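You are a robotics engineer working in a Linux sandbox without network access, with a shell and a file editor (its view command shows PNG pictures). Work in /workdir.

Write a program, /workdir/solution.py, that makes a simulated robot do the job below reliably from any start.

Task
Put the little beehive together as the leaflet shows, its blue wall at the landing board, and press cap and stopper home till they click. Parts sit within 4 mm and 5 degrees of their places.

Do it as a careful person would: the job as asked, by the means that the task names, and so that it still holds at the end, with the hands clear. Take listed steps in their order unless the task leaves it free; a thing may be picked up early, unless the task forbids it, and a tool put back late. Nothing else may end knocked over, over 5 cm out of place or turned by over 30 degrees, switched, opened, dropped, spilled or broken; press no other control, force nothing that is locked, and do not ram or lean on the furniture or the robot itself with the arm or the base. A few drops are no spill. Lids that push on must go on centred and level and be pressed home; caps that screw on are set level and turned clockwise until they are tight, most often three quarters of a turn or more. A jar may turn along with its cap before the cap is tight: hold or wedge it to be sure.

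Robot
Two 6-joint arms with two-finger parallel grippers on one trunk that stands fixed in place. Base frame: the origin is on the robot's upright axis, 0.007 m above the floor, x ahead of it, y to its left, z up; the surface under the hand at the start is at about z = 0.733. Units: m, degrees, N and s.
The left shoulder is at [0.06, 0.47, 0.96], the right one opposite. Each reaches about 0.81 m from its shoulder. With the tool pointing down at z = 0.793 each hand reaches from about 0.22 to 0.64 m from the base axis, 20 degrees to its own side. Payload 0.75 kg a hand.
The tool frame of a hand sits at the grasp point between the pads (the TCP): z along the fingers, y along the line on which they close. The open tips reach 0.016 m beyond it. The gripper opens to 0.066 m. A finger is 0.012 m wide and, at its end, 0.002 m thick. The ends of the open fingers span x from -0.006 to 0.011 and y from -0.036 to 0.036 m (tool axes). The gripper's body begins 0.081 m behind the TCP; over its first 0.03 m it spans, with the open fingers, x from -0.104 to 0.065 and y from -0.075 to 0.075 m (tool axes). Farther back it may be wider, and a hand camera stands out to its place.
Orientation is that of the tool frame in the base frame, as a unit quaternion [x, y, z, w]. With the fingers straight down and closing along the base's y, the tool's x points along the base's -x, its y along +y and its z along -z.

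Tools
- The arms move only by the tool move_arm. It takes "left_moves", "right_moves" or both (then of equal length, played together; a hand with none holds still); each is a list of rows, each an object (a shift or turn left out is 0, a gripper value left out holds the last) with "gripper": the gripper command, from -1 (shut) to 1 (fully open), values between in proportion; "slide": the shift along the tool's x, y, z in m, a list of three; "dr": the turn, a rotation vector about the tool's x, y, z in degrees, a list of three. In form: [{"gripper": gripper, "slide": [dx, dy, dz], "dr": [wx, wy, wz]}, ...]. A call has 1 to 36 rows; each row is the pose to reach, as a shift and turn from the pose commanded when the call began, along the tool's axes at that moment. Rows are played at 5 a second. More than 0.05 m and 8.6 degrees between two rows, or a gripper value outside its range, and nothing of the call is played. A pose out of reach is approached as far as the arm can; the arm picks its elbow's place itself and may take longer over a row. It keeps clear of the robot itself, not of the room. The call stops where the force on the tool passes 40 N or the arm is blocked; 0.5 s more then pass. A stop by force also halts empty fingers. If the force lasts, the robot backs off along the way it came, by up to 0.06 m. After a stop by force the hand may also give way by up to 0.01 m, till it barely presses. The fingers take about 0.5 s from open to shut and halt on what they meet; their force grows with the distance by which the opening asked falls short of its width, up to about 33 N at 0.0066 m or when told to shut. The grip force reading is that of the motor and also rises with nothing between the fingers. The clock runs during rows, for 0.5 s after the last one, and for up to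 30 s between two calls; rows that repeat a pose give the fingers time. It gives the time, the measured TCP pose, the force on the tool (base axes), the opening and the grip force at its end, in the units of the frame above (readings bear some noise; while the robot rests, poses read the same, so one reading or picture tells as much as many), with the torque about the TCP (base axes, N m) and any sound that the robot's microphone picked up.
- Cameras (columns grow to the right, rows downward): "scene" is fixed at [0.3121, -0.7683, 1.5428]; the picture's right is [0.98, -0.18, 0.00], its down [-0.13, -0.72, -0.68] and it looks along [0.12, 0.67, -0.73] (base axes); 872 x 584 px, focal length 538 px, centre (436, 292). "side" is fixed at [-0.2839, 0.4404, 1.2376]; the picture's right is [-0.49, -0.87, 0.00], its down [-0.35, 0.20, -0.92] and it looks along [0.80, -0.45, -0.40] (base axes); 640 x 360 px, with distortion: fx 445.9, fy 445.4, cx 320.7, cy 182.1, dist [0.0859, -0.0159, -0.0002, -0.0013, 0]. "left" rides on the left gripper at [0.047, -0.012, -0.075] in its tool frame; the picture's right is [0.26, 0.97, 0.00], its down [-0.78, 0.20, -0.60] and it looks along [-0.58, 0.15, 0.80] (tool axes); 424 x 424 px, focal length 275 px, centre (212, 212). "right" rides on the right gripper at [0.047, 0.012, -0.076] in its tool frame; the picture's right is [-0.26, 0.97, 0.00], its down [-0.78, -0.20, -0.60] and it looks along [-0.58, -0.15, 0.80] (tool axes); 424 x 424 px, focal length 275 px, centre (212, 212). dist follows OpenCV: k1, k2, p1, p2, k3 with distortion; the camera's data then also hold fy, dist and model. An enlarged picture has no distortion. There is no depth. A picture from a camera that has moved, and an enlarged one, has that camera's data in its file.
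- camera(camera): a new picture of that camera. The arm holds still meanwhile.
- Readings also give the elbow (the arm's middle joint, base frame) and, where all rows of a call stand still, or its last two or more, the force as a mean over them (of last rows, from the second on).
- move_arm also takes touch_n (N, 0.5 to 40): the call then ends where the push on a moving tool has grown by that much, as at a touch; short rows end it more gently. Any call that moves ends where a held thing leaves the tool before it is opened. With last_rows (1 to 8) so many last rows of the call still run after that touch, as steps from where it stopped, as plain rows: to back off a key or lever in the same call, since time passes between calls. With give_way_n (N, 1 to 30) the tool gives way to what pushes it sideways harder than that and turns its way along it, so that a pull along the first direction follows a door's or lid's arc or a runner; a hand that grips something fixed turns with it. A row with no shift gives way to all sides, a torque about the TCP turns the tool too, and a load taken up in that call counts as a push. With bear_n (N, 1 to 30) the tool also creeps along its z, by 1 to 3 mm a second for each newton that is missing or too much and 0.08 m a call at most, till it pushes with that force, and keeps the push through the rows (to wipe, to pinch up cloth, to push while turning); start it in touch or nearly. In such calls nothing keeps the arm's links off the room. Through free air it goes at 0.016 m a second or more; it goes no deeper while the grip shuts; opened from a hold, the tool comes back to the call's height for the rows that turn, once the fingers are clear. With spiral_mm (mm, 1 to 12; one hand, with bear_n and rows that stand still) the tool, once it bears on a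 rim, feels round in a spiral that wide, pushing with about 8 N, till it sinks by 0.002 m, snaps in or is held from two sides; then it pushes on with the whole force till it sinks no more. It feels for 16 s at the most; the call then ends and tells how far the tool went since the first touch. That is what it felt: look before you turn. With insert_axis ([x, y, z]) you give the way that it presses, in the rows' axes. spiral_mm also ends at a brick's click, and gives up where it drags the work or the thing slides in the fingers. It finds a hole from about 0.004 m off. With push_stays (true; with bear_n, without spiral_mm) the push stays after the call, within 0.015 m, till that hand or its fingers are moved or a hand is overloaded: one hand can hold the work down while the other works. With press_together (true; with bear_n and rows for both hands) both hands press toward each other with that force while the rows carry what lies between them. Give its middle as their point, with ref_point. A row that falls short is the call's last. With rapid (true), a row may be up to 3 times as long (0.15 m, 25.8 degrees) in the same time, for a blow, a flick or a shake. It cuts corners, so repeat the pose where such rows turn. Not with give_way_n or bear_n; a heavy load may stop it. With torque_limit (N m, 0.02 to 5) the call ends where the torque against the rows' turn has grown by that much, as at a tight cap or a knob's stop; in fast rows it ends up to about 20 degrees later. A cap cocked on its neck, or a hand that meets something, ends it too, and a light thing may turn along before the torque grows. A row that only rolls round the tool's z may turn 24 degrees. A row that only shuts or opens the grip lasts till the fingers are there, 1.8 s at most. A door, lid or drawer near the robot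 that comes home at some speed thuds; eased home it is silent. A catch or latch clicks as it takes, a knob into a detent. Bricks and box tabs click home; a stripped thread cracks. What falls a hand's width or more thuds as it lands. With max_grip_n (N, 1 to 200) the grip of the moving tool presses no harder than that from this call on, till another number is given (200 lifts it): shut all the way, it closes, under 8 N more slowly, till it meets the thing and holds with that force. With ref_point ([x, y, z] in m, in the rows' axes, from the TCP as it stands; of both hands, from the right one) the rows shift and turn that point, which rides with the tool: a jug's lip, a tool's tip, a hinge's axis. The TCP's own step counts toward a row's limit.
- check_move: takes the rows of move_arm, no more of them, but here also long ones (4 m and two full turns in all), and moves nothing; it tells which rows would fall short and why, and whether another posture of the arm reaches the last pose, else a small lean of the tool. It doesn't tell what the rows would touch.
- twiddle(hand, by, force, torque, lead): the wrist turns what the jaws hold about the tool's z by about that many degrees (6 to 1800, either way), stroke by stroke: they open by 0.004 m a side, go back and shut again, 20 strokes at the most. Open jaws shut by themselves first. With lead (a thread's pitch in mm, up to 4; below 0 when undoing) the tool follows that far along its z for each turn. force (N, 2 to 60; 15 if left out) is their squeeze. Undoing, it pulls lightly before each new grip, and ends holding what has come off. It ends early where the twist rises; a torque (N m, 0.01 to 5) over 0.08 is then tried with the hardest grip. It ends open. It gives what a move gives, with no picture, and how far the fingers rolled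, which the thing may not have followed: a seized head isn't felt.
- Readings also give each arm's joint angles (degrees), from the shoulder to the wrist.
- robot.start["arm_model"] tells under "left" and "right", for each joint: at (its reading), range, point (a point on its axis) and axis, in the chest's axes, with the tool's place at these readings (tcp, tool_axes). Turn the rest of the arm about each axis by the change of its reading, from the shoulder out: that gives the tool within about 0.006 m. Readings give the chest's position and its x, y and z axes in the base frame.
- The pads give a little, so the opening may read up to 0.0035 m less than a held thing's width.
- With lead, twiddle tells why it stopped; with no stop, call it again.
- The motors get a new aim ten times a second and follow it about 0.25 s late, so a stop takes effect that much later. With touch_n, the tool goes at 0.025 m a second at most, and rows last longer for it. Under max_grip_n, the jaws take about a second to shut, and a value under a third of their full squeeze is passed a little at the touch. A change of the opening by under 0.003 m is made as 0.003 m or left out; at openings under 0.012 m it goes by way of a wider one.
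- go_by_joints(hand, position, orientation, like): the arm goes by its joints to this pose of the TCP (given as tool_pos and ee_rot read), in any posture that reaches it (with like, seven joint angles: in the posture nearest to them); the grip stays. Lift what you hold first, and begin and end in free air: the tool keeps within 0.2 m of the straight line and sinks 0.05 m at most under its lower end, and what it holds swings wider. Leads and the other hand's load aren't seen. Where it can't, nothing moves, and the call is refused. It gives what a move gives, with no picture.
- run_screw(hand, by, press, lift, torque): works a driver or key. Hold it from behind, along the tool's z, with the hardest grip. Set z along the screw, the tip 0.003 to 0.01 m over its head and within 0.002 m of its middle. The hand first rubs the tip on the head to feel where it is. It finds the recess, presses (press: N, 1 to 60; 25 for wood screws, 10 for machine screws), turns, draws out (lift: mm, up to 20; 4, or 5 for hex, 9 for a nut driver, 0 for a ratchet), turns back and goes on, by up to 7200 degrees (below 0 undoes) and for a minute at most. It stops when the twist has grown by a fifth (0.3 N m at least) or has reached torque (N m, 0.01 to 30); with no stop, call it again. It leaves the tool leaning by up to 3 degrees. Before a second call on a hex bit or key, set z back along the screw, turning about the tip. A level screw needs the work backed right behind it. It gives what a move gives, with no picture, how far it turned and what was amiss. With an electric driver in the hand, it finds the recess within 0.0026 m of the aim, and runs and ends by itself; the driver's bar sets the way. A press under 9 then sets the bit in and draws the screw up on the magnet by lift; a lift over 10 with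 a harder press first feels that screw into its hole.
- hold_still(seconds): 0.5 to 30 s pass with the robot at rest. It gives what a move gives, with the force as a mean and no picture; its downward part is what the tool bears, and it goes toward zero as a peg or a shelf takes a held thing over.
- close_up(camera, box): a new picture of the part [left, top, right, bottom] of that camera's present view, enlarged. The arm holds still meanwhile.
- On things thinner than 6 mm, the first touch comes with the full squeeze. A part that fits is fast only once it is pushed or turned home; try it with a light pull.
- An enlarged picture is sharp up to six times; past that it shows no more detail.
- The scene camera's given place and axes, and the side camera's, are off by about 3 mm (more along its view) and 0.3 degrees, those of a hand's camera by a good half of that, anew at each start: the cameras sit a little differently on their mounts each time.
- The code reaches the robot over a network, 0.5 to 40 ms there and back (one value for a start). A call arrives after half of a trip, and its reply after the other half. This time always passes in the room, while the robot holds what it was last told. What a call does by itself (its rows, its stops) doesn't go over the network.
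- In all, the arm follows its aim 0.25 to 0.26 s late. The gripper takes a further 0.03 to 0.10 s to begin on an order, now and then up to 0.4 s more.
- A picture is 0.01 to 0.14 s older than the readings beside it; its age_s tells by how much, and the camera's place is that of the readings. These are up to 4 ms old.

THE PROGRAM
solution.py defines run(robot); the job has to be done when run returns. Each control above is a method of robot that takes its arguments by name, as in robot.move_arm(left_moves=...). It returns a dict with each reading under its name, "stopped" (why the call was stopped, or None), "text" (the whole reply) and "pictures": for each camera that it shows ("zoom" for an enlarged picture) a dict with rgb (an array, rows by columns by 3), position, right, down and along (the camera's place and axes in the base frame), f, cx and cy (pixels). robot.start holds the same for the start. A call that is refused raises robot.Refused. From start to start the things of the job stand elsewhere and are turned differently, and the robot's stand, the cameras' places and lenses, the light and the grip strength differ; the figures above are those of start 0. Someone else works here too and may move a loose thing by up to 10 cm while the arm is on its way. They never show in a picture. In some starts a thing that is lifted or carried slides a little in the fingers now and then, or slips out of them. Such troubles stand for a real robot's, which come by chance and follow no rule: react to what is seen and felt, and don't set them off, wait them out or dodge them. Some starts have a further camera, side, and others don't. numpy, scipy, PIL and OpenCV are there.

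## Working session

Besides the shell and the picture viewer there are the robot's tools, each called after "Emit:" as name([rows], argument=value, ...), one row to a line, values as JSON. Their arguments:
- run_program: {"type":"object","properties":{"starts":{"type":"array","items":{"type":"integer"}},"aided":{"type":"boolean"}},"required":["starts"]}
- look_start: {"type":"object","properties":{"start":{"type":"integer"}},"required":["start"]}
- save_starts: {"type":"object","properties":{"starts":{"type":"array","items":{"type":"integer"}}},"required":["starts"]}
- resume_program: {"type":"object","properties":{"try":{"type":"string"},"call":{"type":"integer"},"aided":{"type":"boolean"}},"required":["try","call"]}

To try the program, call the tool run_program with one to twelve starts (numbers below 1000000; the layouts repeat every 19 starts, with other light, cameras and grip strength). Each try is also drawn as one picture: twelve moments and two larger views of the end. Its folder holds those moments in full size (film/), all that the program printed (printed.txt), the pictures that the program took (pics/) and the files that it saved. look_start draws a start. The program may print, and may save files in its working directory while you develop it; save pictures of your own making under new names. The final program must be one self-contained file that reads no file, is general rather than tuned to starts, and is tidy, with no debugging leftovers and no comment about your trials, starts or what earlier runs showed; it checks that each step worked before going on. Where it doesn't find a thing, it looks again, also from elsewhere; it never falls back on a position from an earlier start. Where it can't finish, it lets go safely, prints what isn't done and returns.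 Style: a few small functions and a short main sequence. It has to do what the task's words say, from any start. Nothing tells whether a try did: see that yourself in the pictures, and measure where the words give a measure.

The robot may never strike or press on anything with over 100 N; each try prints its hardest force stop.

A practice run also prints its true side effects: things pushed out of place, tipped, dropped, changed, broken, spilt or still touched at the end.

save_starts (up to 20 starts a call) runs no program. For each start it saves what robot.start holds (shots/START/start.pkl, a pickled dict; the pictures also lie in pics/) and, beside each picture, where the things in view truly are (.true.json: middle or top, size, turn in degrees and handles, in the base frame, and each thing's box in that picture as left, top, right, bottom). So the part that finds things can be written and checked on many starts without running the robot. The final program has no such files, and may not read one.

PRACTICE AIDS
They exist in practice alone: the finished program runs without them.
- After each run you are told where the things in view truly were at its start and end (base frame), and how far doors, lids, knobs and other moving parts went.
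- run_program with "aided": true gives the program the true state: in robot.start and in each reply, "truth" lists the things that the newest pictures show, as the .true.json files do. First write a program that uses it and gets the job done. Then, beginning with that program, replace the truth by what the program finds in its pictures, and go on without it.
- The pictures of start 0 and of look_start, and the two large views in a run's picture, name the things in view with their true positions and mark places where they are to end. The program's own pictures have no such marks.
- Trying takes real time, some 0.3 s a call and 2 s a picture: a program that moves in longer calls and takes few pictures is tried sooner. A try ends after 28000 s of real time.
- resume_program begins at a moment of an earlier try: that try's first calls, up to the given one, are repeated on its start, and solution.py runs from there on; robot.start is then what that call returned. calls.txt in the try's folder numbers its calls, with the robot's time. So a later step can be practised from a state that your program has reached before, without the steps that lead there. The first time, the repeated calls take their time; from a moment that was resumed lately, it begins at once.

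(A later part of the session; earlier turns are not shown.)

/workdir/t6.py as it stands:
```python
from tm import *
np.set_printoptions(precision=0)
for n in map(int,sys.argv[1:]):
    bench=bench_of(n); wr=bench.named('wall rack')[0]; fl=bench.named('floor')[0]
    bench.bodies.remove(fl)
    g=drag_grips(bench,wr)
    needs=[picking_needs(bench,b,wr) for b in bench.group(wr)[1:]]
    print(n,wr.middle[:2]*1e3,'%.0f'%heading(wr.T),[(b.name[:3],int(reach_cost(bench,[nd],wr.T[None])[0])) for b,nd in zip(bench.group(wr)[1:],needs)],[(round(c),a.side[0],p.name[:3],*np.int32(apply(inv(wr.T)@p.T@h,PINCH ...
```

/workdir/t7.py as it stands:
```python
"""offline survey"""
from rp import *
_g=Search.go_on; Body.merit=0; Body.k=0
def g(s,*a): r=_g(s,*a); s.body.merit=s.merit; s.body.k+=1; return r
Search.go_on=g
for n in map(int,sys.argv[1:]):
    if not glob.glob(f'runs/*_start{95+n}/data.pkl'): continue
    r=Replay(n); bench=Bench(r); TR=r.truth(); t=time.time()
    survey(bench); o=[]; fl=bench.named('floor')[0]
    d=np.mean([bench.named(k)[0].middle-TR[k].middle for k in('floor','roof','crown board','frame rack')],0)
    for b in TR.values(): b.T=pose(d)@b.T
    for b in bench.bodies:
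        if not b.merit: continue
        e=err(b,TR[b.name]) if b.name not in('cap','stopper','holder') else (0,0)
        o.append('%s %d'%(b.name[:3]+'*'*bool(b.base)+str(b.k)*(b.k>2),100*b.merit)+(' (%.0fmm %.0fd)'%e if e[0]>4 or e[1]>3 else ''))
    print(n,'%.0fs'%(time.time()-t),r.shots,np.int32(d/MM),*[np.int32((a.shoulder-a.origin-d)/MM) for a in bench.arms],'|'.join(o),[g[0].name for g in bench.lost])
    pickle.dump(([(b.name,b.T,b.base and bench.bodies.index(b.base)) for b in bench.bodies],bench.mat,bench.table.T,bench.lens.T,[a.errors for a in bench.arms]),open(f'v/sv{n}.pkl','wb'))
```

```bash
cd /workdir && mkdir -p old/sv && cp v/sv*.pkl old/sv/ && timeout 570 ./par t7.py | sed 's/\[[-0-9 ]*\] //g'
```

```text
0 35s 73 flo 34|roo 54|cro 56|gre 38|yel3 24|sto3 26|cap3 24|hol4 45|wal5 28|fra5 29|fee*5 31|cag6 33 []
1 34s 79 roo 43|cro 41|yel 41|cap 28|flo4 36|wal4 31|fra4 40|hol4 35|fee*4 60|gre4 34|cag4 36|sto7 32 []
2 31s 81 flo 44|wal 40|hol 35|yel 44|gre 40|cag 45|roo3 38|cro3 47|cap3 28|sto4 35|fra5 32|fee*7 47 []
3 33s 94 flo 36|roo 46|cro 48|wal 30|hol 35|cag 43|sto 30|yel3 32|fra4 27|fee4 32|gre*7 23|cap7 23 []
4 26s 64 flo 41|roo 58|cro 60|hol 37|yel 39|gre 51|cag3 39|sto3 29|cap3 25|wal4 36|fra4 50|fee*4 75 []
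5 23s 66 flo 45|roo 50|cro 49|wal 37|yel 50|gre 41|cag 43|sto 34|cap 34|hol3 31|fra4 39|fee4 28 (5mm 1d) []
6 26s 72 flo 38|roo 55|cro 53|wal 38|hol 32|yel 42|cag 47|sto 34|cap 33|gre3 41|fra4 47|fee*4 66 []
7 27s 65 flo 44|roo 56|cro 57|hol 35|yel 39 (5mm 1d)|gre 33 (2mm 20d)|cag 37|sto3 33|cap3 27|wal4 37|fra4 50|fee*4 72 []
8 28s 75 flo 40|roo 50|cro 56|yel 39|gre 37|cag 40|sto 35|cap 32|hol3 36|wal4 42|fra4 48|fee*4 71 (7mm 0d) []
9 26s 67 flo 35|roo 43|cro 45|wal 32|yel 34|gre 49|cag 39|sto3 29|fra4 29|hol4 41|fee4 35|cap7 21 []
10 31s 88 flo 27|roo 45|wal 28|hol 25|yel 29 (6mm 2d)|cag 33 (4mm 0d)|sto 25|cro3 38 (4mm 0d)|gre3 36|fra5 27 (5mm 0d)|fee*7 36 (5mm 0d)|cap7 21 []
11 33s 85 flo 44|roo 45|wal 39|yel 42|sto 37|cro3 47|cap3 36|fra4 35|hol4 38|fee*4 53|gre4 42|cag4 44 []
12 32s 66 flo 40|roo 47|yel 34|gre 35|cag 42|cap 33|cro3 45|hol3 27|sto3 31|wal4 26|fra5 31|fee*6 32 []
13 33s 87 flo 38|roo 63|cro 50|gre 51|cag 37|cap 28|hol3 29|yel4 32 (5mm 1d)|wal5 36|fra5 36|fee5 40|sto7 27 []
14 22s 66 flo 39|roo 60|cro 57|wal 36|hol 37|yel 44 (5mm 1d)|gre 36|cag 39|sto 37|cap3 28|fra4 52|fee*4 75 []
15 36s 87 flo 39|roo 43|gre 33|cro3 40|hol3 25|cag3 31|wal4 34|sto4 27|cap4 24|fra5 35|fee*5 42|yel6 32 []
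16 33s 84 flo 29|roo 53|cro 45|hol 30|gre 42|sto 32|cap 27|yel3 32 (5mm 4d)|wal4 25|cag4 30|fra5 33|fee*6 54 []
17 32s 76 flo 36|roo 44|cro 45|hol 34|gre 37|cag* 77|sto 36|cap 31|fra4 37|fee*4 58|yel4 25 (11mm 2d)|wal6 26 []
18 33s 87 flo 41|roo 53|cro 47|wal 30|sto 33|yel4 44 (1mm 3d)|gre4 39|cag4 34|fra5 39|hol5 41|fee*5 61|cap7 31 []
```

```bash
cd /workdir && ls && wc -l src/*.py
```

```text
build.py
calib.py
dev.py
dr.py
ed.py
exp
fo.py
fw.py
lay.py
lb.py
lg
lk.py
lq
mock.py
mock2.py
mont.py
old
p5
par
par2
pics
r_.py
rl.py
rp.py
runs
sb.py
shots
solution.py
src
start0
t1.py
t10.py
t11.py
t12.py
t13.py
t14.py
t15.py
t16.py
t17.py
t18.py
t2.py
t3.py
t4.py
t5.py
t6.py
t7.py
t8.py
t9.py
tm.py
tr.py
v
zo.py
   184 src/a_geometry.py
   116 src/b_parts.py
   215 src/c_vision.py
   128 src/d_kinematics.py
   176 src/e_arm.py
   203 src/f_bench.py
    65 src/g_ways.py
   371 src/h_finding.py
   225 src/i_grasps.py
   238 src/j_handling.py
   398 src/k_dragging.py
    80 src/l_main.py
  2399 total
```

```bash
cd /workdir && cat src/a_geometry.py src/b_parts.py src/c_vision.py
```

```text
"""Assembles the little beehive with two arms.

Every part is known as a few convex solids. Their edges are fitted to the pictures, which tells
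where the parts and the hands truly are; grasps and ways are planned on the same solids.
"""
import copy
import functools
import itertools
import operator

import cv2
import numpy as np
from scipy.spatial import ConvexHull
from scipy.spatial.transform import Rotation

MM = 0.001
DEG = np.pi / 180
UP = np.array([0.0, 0.0, 1.0])
first, inv = operator.itemgetter(0), np.linalg.inv


class Trouble(Exception):
    """A step did not work out."""


# ---------------------------------------------------------------- poses

def pose(position=(0, 0, 0), rotation=None):
    T = np.eye(4)
    T[:3, 3] = position
    if rotation is not None:
        T[:3, :3] = rotation
    return T


def shift(x=0.0, y=0.0, z=0.0):
    """A translation given in millimetres."""
    return pose(np.array([x, y, z], float) * MM)


def turn(axis, degrees):
    i, j = {"x": (1, 2), "y": (2, 0), "z": (0, 1)}[axis]
    T = np.eye(4)
    T[i, i] = T[j, j] = np.cos(degrees * DEG)
    T[j, i] = np.sin(degrees * DEG)
    T[i, j] = -T[j, i]
    return T


def apply(T, points):
    return np.asarray(points) @ T[:3, :3].T + T[:3, 3]


def rotvec(R):
    return Rotation.from_matrix(R).as_rotvec()


def motion(twist, pivot):
    """The rigid motion that turns about the pivot by twist[3:] and shifts by twist[:3]."""
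    R = cv2.Rodrigues(np.asarray(twist[3:], float))[0]
    return pose(pivot + twist[:3] - R @ pivot, R)


def offset(A, B):
    """Shift and rotation vector, in base axes, that lead from pose A to pose B."""
    return np.r_[B[:3, 3] - A[:3, 3], rotvec(B[:3, :3] @ A[:3, :3].T)]


def nudged(T, twist):
    return motion(np.asarray(twist, float), T[:3, 3]) @ T


def apart(A, B):
    """Distance in millimetres and angle in degrees between two poses."""
    d = offset(A, B)
    return np.linalg.norm(d[:3]) / MM, np.linalg.norm(d[3:]) / DEG


def line(A, B, mm, degrees):
    """Poses on the straight way from A to B, no farther apart than given."""
    n = int(max(np.divide(apart(A, B), (mm, degrees)))) + 1
    return [nudged(A, offset(A, B) * k / n) for k in range(1, n + 1)]


def unit(v):
    return v / (np.linalg.norm(v, axis=-1, keepdims=True) + 1e-12)


def heading(T):
    return np.arctan2(T[1, 0], T[0, 0]) / DEG


def grid(x, y, z):
    return list(itertools.product(*map(np.atleast_1d, (x, y, z))))


def around(points, reach):
    """The corners of a box that holds the points with so many millimetres to spare."""
    points = np.atleast_2d(points)
    return np.array(grid(*zip(points.min(0) - reach * MM, points.max(0) + reach * MM)))


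# ---------------------------------------------------------------- solids

class Solid:
    """A convex solid of one colour, from corners in millimetres."""

    def __init__(self, corners, paint):
        hull = ConvexHull(np.unique(np.round(np.array(corners, float), 9), axis=0) * MM)
        self.corners, self.paint = hull.points[hull.vertices], paint
        self.planes = hull.equations[np.unique(hull.equations.round(5) + 0.0, axis=0, return_index=True)[1]]

    def edge_points(self, step=1.5 * MM):
        """Rows of point, tangent, the two face normals and the length of edge it stands for."""
        on = np.abs(self.corners @ self.planes[:, :3].T + self.planes[:, 3]) < 1e-6
        rows = []
        for i, j in zip(*np.nonzero(np.triu(on.astype(int) @ on.T, 1) == 2)):
            a, b = self.corners[i], self.corners[j]
            length = np.linalg.norm(b - a)
            n = max(1, int(length / step))
            rest = np.r_[unit(b - a), self.planes[on[i] & on[j], :3].ravel(), length / n]
            rows.append(np.c_[a + np.outer((np.arange(n) + 0.5) / n, b - a), np.tile(rest, (n, 1))])
        return np.vstack(rows)


def box(x, y, z, paint, bevel=0.0):
    """A box; a single number is a half width, and the bevel takes off its top edges."""
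    x, y, z = [(-v, v) if np.isscalar(v) else sorted(v) for v in (x, y, z)]
    b = np.broadcast_to(bevel, 4)
    top = itertools.product((x[0] + b[0], x[1] - b[1]), (y[0] + b[2], y[1] - b[3]), z[1:])
    return Solid([*itertools.product(x, y, (z[0], z[1] - b.max())), *top], paint)


def plate(x, y, height, paint, bevel):
    """An upright plate with bevels round its top and its foot."""
    return Solid(grid((-x, x), (-y, y), (bevel, height - bevel)) + grid((bevel - x, x - bevel), (bevel - y, y - bevel), (0, height)), paint)


def disc(radius, z, paint, x=0.0, bevel=0.0, taper=0.0):
    """A cylinder; the bevel takes off its upper edge and the taper its lower one."""
    rings = [(radius - taper, z[0]), (radius, z[0] + taper), (radius, z[1] - bevel), (radius - bevel, z[1])]
    return Solid([(x + r * np.cos(a), r * np.sin(a), h) for r, h in rings
                  for a in np.arange(24) * 15 * DEG], paint)


class Shape:
    """A rigid set of solids."""

    def __init__(self, solids):
        self.solids = solids
        self.corners = np.vstack([s.corners for s in solids])
        self.low, self.high = self.corners.min(0), self.corners.max(0)
        self.middle, self.radius = (self.low + self.high) / 2, np.linalg.norm(self.high - self.low) / 2
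        self.edges = np.vstack([s.edge_points() for s in solids])
        self.rank = np.arange(len(self.edges)) * 0.618034 % 1
        self.blocks = [((s.corners.max(0) + s.corners.min(0)) / 2, np.ptp(s.corners, axis=0) / 2) for s in solids]
        self.centre = np.average([middle for middle, _ in self.blocks], 0, [half.prod() for _, half in self.blocks])
        points = np.vstack([self.corners, self.edges[:, :3]])
        points = points[np.argsort(-np.linalg.norm((points - self.middle) / (self.high - self.low), axis=1))]
        points = points[np.unique(np.floor((points - self.middle) / (14 * MM)), axis=0, return_index=True)[1]]
        self.balls = np.c_[points, np.zeros(len(points))]


class Body:
    """A shape at a pose in the base frame; its base is the body or the arm that bears it."""

    def __init__(self, name, shape, T, base=None):
        self.name, self.shape, self.T, self.base = name, shape, T, base
        self.home, self.misses = None, []  # where it was before it was first handled, and the grasps that have failed on it

    @property
    def middle(self):
        return apply(self.T, self.shape.middle)

    @property
    def corners(self):
        return apply(self.T, self.shape.corners)


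def move(group, T):
    """Gives the first body this pose, and takes the others along."""
    M = T @ inv(group[0].T)
    for body in group:
        body.T = M @ body.T
# ---------------------------------------------------------------- the parts (millimetres)

COLOURS = {  # brightness against the mat, log(red / green), log(blue / green), and their spreads
    "mat": (0.0, -0.10, -0.27, 0.5, 0.06, 0.08), "oak": (-0.1, 0.35, -0.50, 0.4, 0.08, 0.17),
    "pine": (0.3, 0.23, -0.40, 0.4, 0.07, 0.13), "blue": (-0.1, -0.22, 0.05, 0.4, 0.14, 0.11),
    "white": (0.4, 0.07, -0.13, 0.4, 0.07, 0.10), "brown": (-0.6, 0.31, -0.30, 0.35, 0.11, 0.12),
    "yellow": (0.0, 0.23, -1.15, 0.6, 0.14, 0.42), "green": (-0.1, -0.42, -0.42, 0.4, 0.18, 0.16),
    "red": (-0.3, 0.95, -0.18, 0.5, 0.40, 0.15), "pink": (0.1, 0.58, 0.11, 0.5, 0.20, 0.10),
    "zinc": (0.3, 0.03, -0.04, 0.45, 0.08, 0.12), "black": (-1.0, 0.09, -0.13, 0.5, 0.10, 0.19),
    "mesh": (-0.1, 0.08, -0.12, 0.8, 0.08, 0.10), "hole": (-0.9, 0.05, -0.35, 0.6, 0.16, 0.25),
    "bore": (-0.6, 0.62, 0.10, 0.5, 0.20, 0.10), "robot": (-0.7, 0.07, -0.10, 0.5, 0.08, 0.10),
}
PAINTS, HUES = list(COLOURS), np.float32(list(COLOURS.values()))
SIGNS = list(itertools.product((-1, 1), (-1, 1)))


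def floor_shape():
    solids = [box(115, 77, (16, 30), "oak"), box(50, (-104, -77), (22, 30), "oak")]
    solids += [box((80 * s, 110 * s), 77, (0, 16), "oak") for s in (-1, 1)]
    post = (((92.9, 115), (54.9, 77)), ((87, 115), (68.2, 77)), ((106.2, 115), (49, 77)), ((87, 95.8), (49, 57.8)))
    solids += [box(np.multiply(x, sx), np.multiply(y, sy), (30, 135), "oak", 1.5) for sx, sy in SIGNS for x, y in post]
    return Shape(solids)


def long_wall_shape(paint, rail_top):
    """The notched ledge is on the +y side, the rails for a slide on the -y side."""
    solids = [box(92.5, 5, (0, 105), paint), box(86, (5, 13), (78.3, 86.8), "pine")]
    solids += [box((max(x - 7.5, -86), min(x + 7.5, 86)), (5, 13), (86.8, 93.6), "pine", 2)
               for x in 35 * (np.arange(6) - 2.5)]
    for s in (-1, 1):
        solids += [box((22.4 * s, 28.4 * s), (-13, -5), (20, rail_top), "zinc"),
                   box((17 * s, 28.4 * s), (-13, -9), (20, rail_top), "zinc")]
    return Shape(solids)


def frame_shape():
    bars = [box(7.9, (40 * s, 46 * s), (0, 76.4), "pine") for s in (-1, 1)]
    return Shape([box(9.5, 56.5, (76.4, 85), "pine"), box(7.9, 46, (0, 6), "pine"), box(1.5, 40, (6, 76.4), "yellow"), *bars])


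def feeder_shape():
    solids = [box(12, 46, (0, 3), "black")]
    for s in (-1, 1):
        solids += [box((9.5 * s, 12 * s), 46, (0, 85), "black"), box(12, (43 * s, 46 * s), (0, 85), "black"),
                   box(9.4, (46 * s, 56.5 * s), (76.4, 85), "black")]
    return Shape(solids)


def wall_rack_shape():
    """Only the nearest pocket is hollow, for a finger to go in."""
    wood = ((105.2, (-82.4, 65)), (105.2, (-103.4, -94)), ((55.3, 105.2), (-94, -82.4)), ((-105.2, -55.3), (-94, -82.4)))
    pockets = ((55.3, (-52.1, -40.5)), (93.3, 5.8), (29.2, (-13.8, 0)), (93.3, (44.3, 55.9)), (29.2, (36.3, 50)))
    return Shape([*(box(x, y, (0, 20), "brown") for x, y in wood), *(box(x, y, (19, 20.02), "hole") for x, y in pockets)])


def slide_shape(paint, *openings):
    return Shape([box(22, (-3, 0), (0, 80), paint), box(7.5, (-17.6, -3), (64, 79.7), paint),
                  *(box(x, (-3.02, 0.02), z, look) for x, z, look in openings)])


SHAPES = {
    "floor": floor_shape(),
    "blue wall": long_wall_shape("blue", 48),
    "white wall": long_wall_shape("white", 55),
    "end wall": Shape([plate(54.5, 5, 105, "pine", 1.5)]),
    "yellow slide": slide_shape("yellow", *((12, (z, z + 4), "hole") for z in (4, 10, 16))),
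    "green slide": slide_shape("green", (15, (11, 47), "mesh")),
    "feeder": feeder_shape(),
    "slab": Shape([plate(7.6, 39, 76, "white", 2)]),
    "frame": frame_shape(),
    "crown board": Shape([box(95, 48, (0, 4.7), "pine"), box(86, 57, (0, 4.7), "pine"),
                          box((13.2, 26.6), 25.7, (4.7, 22.7), "brown", 1),
                          disc(7, (4, 4.72), "mat", -17.5), disc(9.1, (4, 4.72), "mat", 70)]),
    "cage": Shape([disc(6.4, (0, 51.5), "yellow", taper=1.3), disc(13.1, (51.5, 62.3), "yellow"), disc(5.9, (62.3, 70), "yellow")]),
    "stopper": Shape([disc(8.8, (0, 4.7), "red", taper=1.1), disc(12.5, (4.7, 17.2), "red", bevel=1)]),
    "cap": Shape([disc(10.6, (0, 14), "pink", bevel=1), disc(6.6, (-0.02, 1), "bore")]),
    "roof": Shape([box(126, 88, (44.5, 47.5), "zinc"), box(123.3, 85.4, (0, 44.5), "blue"),
                   box(39.5, 7.6, (47.5, 67.3), "brown", 1)]),
    "wall rack": wall_rack_shape(),
    "holder": Shape([box(100, 24.5, (0, 25.5), "brown"), box((62.5, 77.5), 7.5, (20, 25.52), "hole"),
                     *(box((x - 23, x + 23), 2.3, (20, 25.52), "hole") for x in (-68, 2))]),
    "frame rack": Shape([box((-244.3, 18), 58, (0, 20), "brown")]),
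}
STANDS = ("floor", "wall rack", "frame rack", "holder")
HIVE = Shape([box(115, 82, (0, 135), "oak")])
STOCK = {
    "wall rack": [("white wall", shift(0, 50.1, 6)), ("blue wall", shift(0, 0, 6)),
                  ("end wall", shift(0, -46.3, 6)), ("end wall", shift(0, -88.2, 6))],
    "frame rack": [("slab", shift(0, 0, 6)), *(("frame", shift(-93.1 - 44.1 * k, 0, 6)) for k in range(4))],
}
SLOTS = {  # where else parts may be stowed
    "frame rack": [("feeder", shift(-46, 0, 6))],
    "holder": [*(("cage", shift(x, 0, 6)) for x in (-70, 70)),
               *((name, shift(x, 0, 6) @ turn("z", yaw) @ shift(y=1.5))
                 for name in ("yellow slide", "green slide") for x in (-68, 0, 68) for yaw in (0, 180))],
}
LONG_WALL_PINCHES = [("y", 10, grid((-70, -35, 0, 35, 70), 0, 95) + grid((-78, 78), 0, (20, 60)))]
SLIDE_PINCHES = [("x", 15, grid(0, (-9, -12.5), 72)), ("x", 44, grid(0, -5.5, (45, 68)) + grid(0, -2.5, 74) + grid(0, -1.5, (12, 40))),
                 ("y", 3, grid((-15, 15), -1.5, (27, 54))), ("z", 15.7, grid(0, -9, 72))]
PINCHES = {  # the axis along which the fingers close, the width between them and the points between their tips
    "floor": [(axis, 28, grid((-101, 101), (-63, 63), 118)) for axis in "xy"],
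    "wall rack": [("y", 9.4, grid((-40, 0, 40), -98.7, 11))],
    "blue wall": LONG_WALL_PINCHES, "white wall": LONG_WALL_PINCHES,
    "end wall": [("y", 10, grid((-40, -20, 0, 20, 40), 0, 90) + grid((-42, 42), 0, (24, 55)))],
    "yellow slide": SLIDE_PINCHES, "green slide": SLIDE_PINCHES,
    "feeder": [("x", 24, grid(0, (-34, -17, 0, 17, 34), 78) + grid(0, (-34, 34), (14, 45)))],
    "slab": [("x", 15.2, grid(0, (-27, -13, 0, 13, 27), 67.5) + grid(0, (-27, 27), (12, 38)))],
    "frame": [("x", 19, grid(0, (-40, -20, 0, 20, 40), 77)), ("x", 15.8, grid(0, (-39, 39), (12, 45)))],
    "crown board": [("x", 13.4, grid(19.9, (-15, 0, 15), 12)), ("z", 4.7, grid((-60, -10), (-44, 44), 2.35))],
    "cage": [("round", 26.2, grid(0, 0, 57)), ("round", 12.8, grid(0, 0, 25))],
    "stopper": [("round", 25, grid(0, 0, 11))],
    "cap": [("round", 21.2, grid(0, 0, 7))],
    "roof": [("y", 15.2, grid((-28, -14, 0, 14, 28), 0, 55))],
}
HEFT = {"floor": 0, "blue wall": 1.2, "white wall": 1.2, "end wall": 0.7, "feeder": 0.7, "slab": 1.0, "frame": 0.5,
        "crown board": 0.7, "roof": 3.0}  # newtons; the other parts weigh next to nothing
# ---------------------------------------------------------------- pictures

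def tones(rgb):
    """Brightness and two hue coordinates, on a logarithmic scale."""
    r, g, b = np.moveaxis(np.log(np.asarray(rgb, np.float32) + 10), -1, 0)
    return np.stack([(r + g + b) / 3, r - g, b - g], -1)


class View:
    """A picture, with the pose of its camera and the robot's limbs as they were at the time."""

    def __init__(self, picture, T=None, limbs=()):
        self.rgb, self.f = np.asarray(picture["rgb"]), picture["f"]
        axes = np.array([picture[k] for k in ("right", "down", "along")]).T
        self.T = pose(picture["position"], Rotation.from_matrix(axes).as_matrix()) if T is None else T
        self.centre = np.array([picture["cx"], picture["cy"]]) - 0.5
        self.size = np.array(self.rgb.shape[1::-1])
        self.tones = tones(cv2.GaussianBlur(self.rgb.astype(np.float32), (0, 0), 0.8))
        self.riders = [(limb.shape, inv(self.T) @ limb.T) for limb in limbs]

    @property
    def limbs(self):
        return [Body("limb", shape, self.T @ T) for shape, T in self.riders]

    def project(self, points):
        p = (points - self.T[:3, 3]) @ self.T[:3, :3]
        return self.centre + self.f * p[..., :2] / np.maximum(p[..., 2:], 1e-4), p[..., 2]

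    def rays(self, pixels):
        """Directions in the base frame, one metre long along the camera's axis."""
        p = (pixels - self.centre) / self.f
        return p @ self.T[:3, :2].T + self.T[:3, 2]

    def shows(self, pixels, border=0):
        return ((pixels >= border) & (pixels <= self.size - 1 - border)).all(-1)

    def sample(self, pixels):
        return cv2.remap(self.tones, pixels.astype(np.float32), None, cv2.INTER_LINEAR, borderMode=cv2.BORDER_REPLICATE)

    def paints(self, pixels):
        """For a grid of pixels, how well each paint fits compared with the best one, from 0 to 1."""
        thinned = self.tones[::6, ::6]
        weight = likeness(thinned, 0) ** 2 + 1e-3
        tone = self.sample(pixels) - [np.average(thinned[..., 0], weights=weight), 0, 0]
        miss = (((tone[..., None, :] - HUES[:, :3]) / HUES[:, 3:]) ** 2).sum(-1)
        return np.exp(-0.5 * (miss - np.minimum(miss.min(-1, keepdims=True), 6))).astype(np.float32)


def trace(view, pixels, bodies):
    """What each pixel should show: depth, index of the body, paint and surface normal."""
    n = len(pixels)
    depth, owner, paint, normal = np.full(n, 9.0), np.full(n, -1), np.zeros(n, int), np.zeros((n, 3))
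    rays = view.rays(pixels)
    lines = unit(rays)
    for index, body in enumerate([*bodies, *view.limbs]):
        away = body.middle - view.T[:3, 3]
        near = np.nonzero(away @ away - (lines @ away) ** 2 < body.shape.radius ** 2)[0]
        if not len(near):
            continue
        eye, local = apply(inv(body.T), view.T[:3, 3]), (rays[near] @ body.T[:3, :3]).T
        for solid in body.shape.solids:
            slope = solid.planes[:, :3] @ local + 1e-12
            t = -(solid.planes[:, :3] @ eye + solid.planes[:, 3])[:, None] / slope
            entries = np.where(slope < 0, t, -9.0)
            entry = entries.max(0)
            hit = (entry < np.where(slope > 0, t, 9.0).min(0)) & (entry > 0.01) & (entry < depth[near])
            if hit.any():
                at = near[hit]
                depth[at], owner[at], paint[at] = entry[hit], index, PAINTS.index(solid.paint)
                normal[at] = solid.planes[entries[:, hit].argmax(0), :3] @ body.T[:3, :3].T
    return depth, owner, paint, normal


def facing_edges(view, body, spacing):
    """Points and tangents on the body's creases and outlines, about so many pixels apart."""
    e = body.shape.edges
    sight = unit(apply(inv(body.T), view.T[:3, 3]) - e[:, :3])
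    a, b = (sight * e[:, 6:9]).sum(1), (sight * e[:, 9:12]).sum(1)
    crease = (np.minimum(a, b) > 0.1) & ((e[:, 6:9] * e[:, 9:12]).sum(1) < 0.8)
    points = apply(body.T, e[:, :3])
    pixels, depth = view.project(points)
    length = e[:, 12] * view.f / np.maximum(depth, 0.02) * np.linalg.norm(np.cross(sight, e[:, 3:6]), axis=1)
    keep = (crease | (a * b < 0)) & (depth > 0.02) & view.shows(pixels, 4) & (body.shape.rank < length / spacing)
    return points[keep], e[keep, 3:6] @ body.T[:3, :3].T


def visible_edges(view, bodies, others, spacing):
    """Edge points that nothing hides: point, pixel, normal, body index and the paint on both sides."""
    found = [facing_edges(view, body, spacing) for body in bodies]
    points, tangents = np.vstack([f[0] for f in found]), np.vstack([f[1] for f in found])
    index = np.repeat(np.arange(len(bodies)), [len(f[0]) for f in found])
    pixels, depth = view.project(points)
    across = unit(view.project(points + 1e-4 * tangents)[0] - pixels) @ np.array([[0, 1], [-1, 0]])
    beside = np.vstack([pixels + k * across for k in (-0.1, 0.1, -2.5, 2.5)])
    far, owner, paint, normal = [a.reshape(4, len(points), *a.shape[1:])
                                 for a in trace(view, beside, [*bodies, *others])]
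    seen = (far[:2].max(0) > depth - 0.7 * MM) & (owner[:2] == index).any(0)
    differ = ((paint[2] != paint[3]) | ((normal[2] * normal[3]).sum(1) < 0.9)
              | (np.abs(far[0] - far[1]) > 8 * MM))
    keep = seen & differ & (paint != PAINTS.index("robot")).all(0) & (owner[2:] == index).any(0)
    return points[keep], pixels[keep], across[keep], index[keep], paint[2:, keep], (owner[2:] == index)[:, keep]


def likeness(tone, paint):
    """How well colours agree with a paint, from 0 to 1."""
    return np.exp(-0.5 * (((tone[..., 1:] - HUES[paint, 1:3]) / HUES[paint, 4:]) ** 2).sum(-1))


def edge_peaks(view, pixels, across, paint, own, reach, count=5):
    """The likeliest edges along each normal, as offsets in pixels and weights."""
    steps = np.arange(-reach - 3, reach + 4)
    line = pixels[:, None] + steps[:, None] * across[:, None]
    along = across[:, None, ::-1] * [1, -1]
    profile = sum(view.sample(line + k * along) for k in (-3, -1.5, 0, 1.5, 3)) / 5
    slope = np.linalg.norm((profile[:, 2:] - profile[:, :-2]) * np.float32([1, 1.5, 1]), axis=2)
    before, here, after = slope[:, 1:-3], slope[:, 2:-2], slope[:, 3:-1]
    weight = here ** 2 / (here ** 2 + 0.05 ** 2) * (0.6 + 0.4 * here / (here + 0.2))
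    weight *= (here >= before) & (here > after)
    for side, tone in enumerate((profile[:, :-6], profile[:, 6:])):
        least = np.where(own[side], 0.05, 0.4)[:, None]
        weight *= least + (1 - least) * np.sqrt(likeness(tone, paint[side][:, None]))
    place = steps[3:-3] + np.clip(0.5 * (after - before) / (np.abs(2 * here - before - after) + 1e-6), -0.5, 0.5)
    best = np.argsort(-weight, axis=1)[:, :count]
    return np.take_along_axis(place, best, 1), np.take_along_axis(weight, best, 1)


# ---------------------------------------------------------------- fitting solids to pictures

def spread(mm, degrees, frame=None):
    """Independent shifts and turns along the axes of a frame, as the columns of a matrix."""
    sizes = np.r_[np.broadcast_to(mm, 3) * MM, np.broadcast_to(degrees, 3) * DEG]
    return (np.kron(np.eye(2), np.eye(3) if frame is None else frame[:3, :3]) * sizes)[:, sizes > 0]


class Play:
    """How far a group of bodies and views may together lie from where they are thought to be."""

    def __init__(self, members, basis, pivot=None):
        self.members, self.basis = members, basis
        self.pivot = members[0].T[:3, 3].copy() if pivot is None else pivot
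        self.amount, self.doubt = np.zeros(basis.shape[1]), basis @ basis.T

    def set(self, amount):
        M = motion(self.basis @ amount, self.pivot) @ inv(motion(self.basis @ self.amount, self.pivot))
        self.amount = amount
        for member in self.members:
            member.T = M @ member.T


def edge_evidence(view, bodies, plays, others, limit, spacing):
    """For each visible edge point: how the plays move it, the edges found near it and its blur."""
    points, pixels, across, index, paint, own = visible_edges(view, bodies, others, spacing)
    scale = view.f / view.project(points)[1]
    lean = ((pixels - view.centre) * across).sum(1) / view.f
    gain = (across @ view.T[:3, :2].T - np.outer(lean, view.T[:3, 2])) * scale[:, None]
    columns = []
    for play in plays:
        sign = np.array([b in play.members for b in bodies], float)[index] - (view in play.members)
        columns.append(np.c_[gain, np.cross(points - play.pivot, gain)] @ play.basis * sign[:, None])
    J = np.hstack(columns)
    if not len(J):
        return J, np.zeros((0, 5)), np.zeros((0, 5)), scale, scale, index
    reach = int(np.clip(2.5 * np.percentile(np.linalg.norm(J, axis=1), 85), 4, limit))
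    place, weight = edge_peaks(view, pixels, across, paint, own, reach)
    return J, place, weight, np.hypot(0.6, 0.25 * MM * scale), np.full(len(J), reach), index


def best_amounts(J, place, weight, blur, reach, current, draws):
    """Searches the plays' amounts that lay the edge points on found edges."""
    n, trust = J.shape[1], min(0.3, 60 / len(J))
    J, place, weight = J.astype(np.float32), place.astype(np.float32), weight.astype(np.float32)

    def pull(steps, width):
        miss = ((steps.astype(np.float32) @ J.T)[:, None] - place.T) / width.astype(np.float32)
        return weight.T * np.exp(-0.5 * np.minimum(miss * miss, 40))

    def merit(steps, width):
        return trust * np.log(0.1 + pull(steps, width).max(1)).sum(1) - 0.5 * ((current + steps) ** 2).sum(1)

    steps = np.zeros((1, n))
    if draws:
        size = min(1.0, np.median(reach / (np.linalg.norm(J, axis=1) + 1e-6)) / 2)
        trials = np.random.default_rng(0).normal(size=(draws, n)) * size
        steps = np.vstack([steps, trials[np.argsort(-merit(trials, np.maximum(blur, reach / 7)))[:draws // 16]]])
    for part in (5, 7, 10, 14, 20, 30, 60, 60):
        width = np.maximum(blur, reach / part)
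        share = pull(steps, width)
        share /= (share.sum(1, keepdims=True) + 0.1) * np.float32(width ** 2 / trust)
        stiffness = (J.T * share.sum(1)[:, None]) @ J + np.eye(n)
        steps = np.linalg.solve(stiffness, ((share * place.T).sum(1) @ J - current)[..., None])[..., 0]
    k = np.argmax(merit(steps, 1.5 * blur))
    return current + steps[k], inv(stiffness[k]), pull(steps[k:k + 1], 1.5 * blur)[0].max(0)


def fit(views, bodies, plays, others=(), limits=(36, 12, 5), spacing=7):
    """Moves the plays till the bodies' edges lie on those in the views.

    Gives, for each body, the share of its edge points that the pictures bear out, and their number.
    """
    support = {body: (0.0, 0) for body in bodies}
    for limit in limits:
        found = [edge_evidence(view, bodies, plays, others, limit, spacing) for view in views]
        *evidence, index = [np.concatenate(column) for column in zip(*found)]
        if len(index) < 8:
            break
        current = np.concatenate([play.amount for play in plays])
        amounts, doubt, borne = best_amounts(*evidence, current, 6 * limit if limit > 8 else 0)
        for play in plays:
            n = len(play.amount)
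            play.set(amounts[:n])
            play.doubt = play.basis @ doubt[:n, :n] @ play.basis.T
            amounts, doubt = amounts[n:], doubt[n:, n:]
        support = {b: (borne[index == k].sum() / max((index == k).sum(), 1), (index == k).sum())
                   for k, b in enumerate(bodies)}
    return support
```

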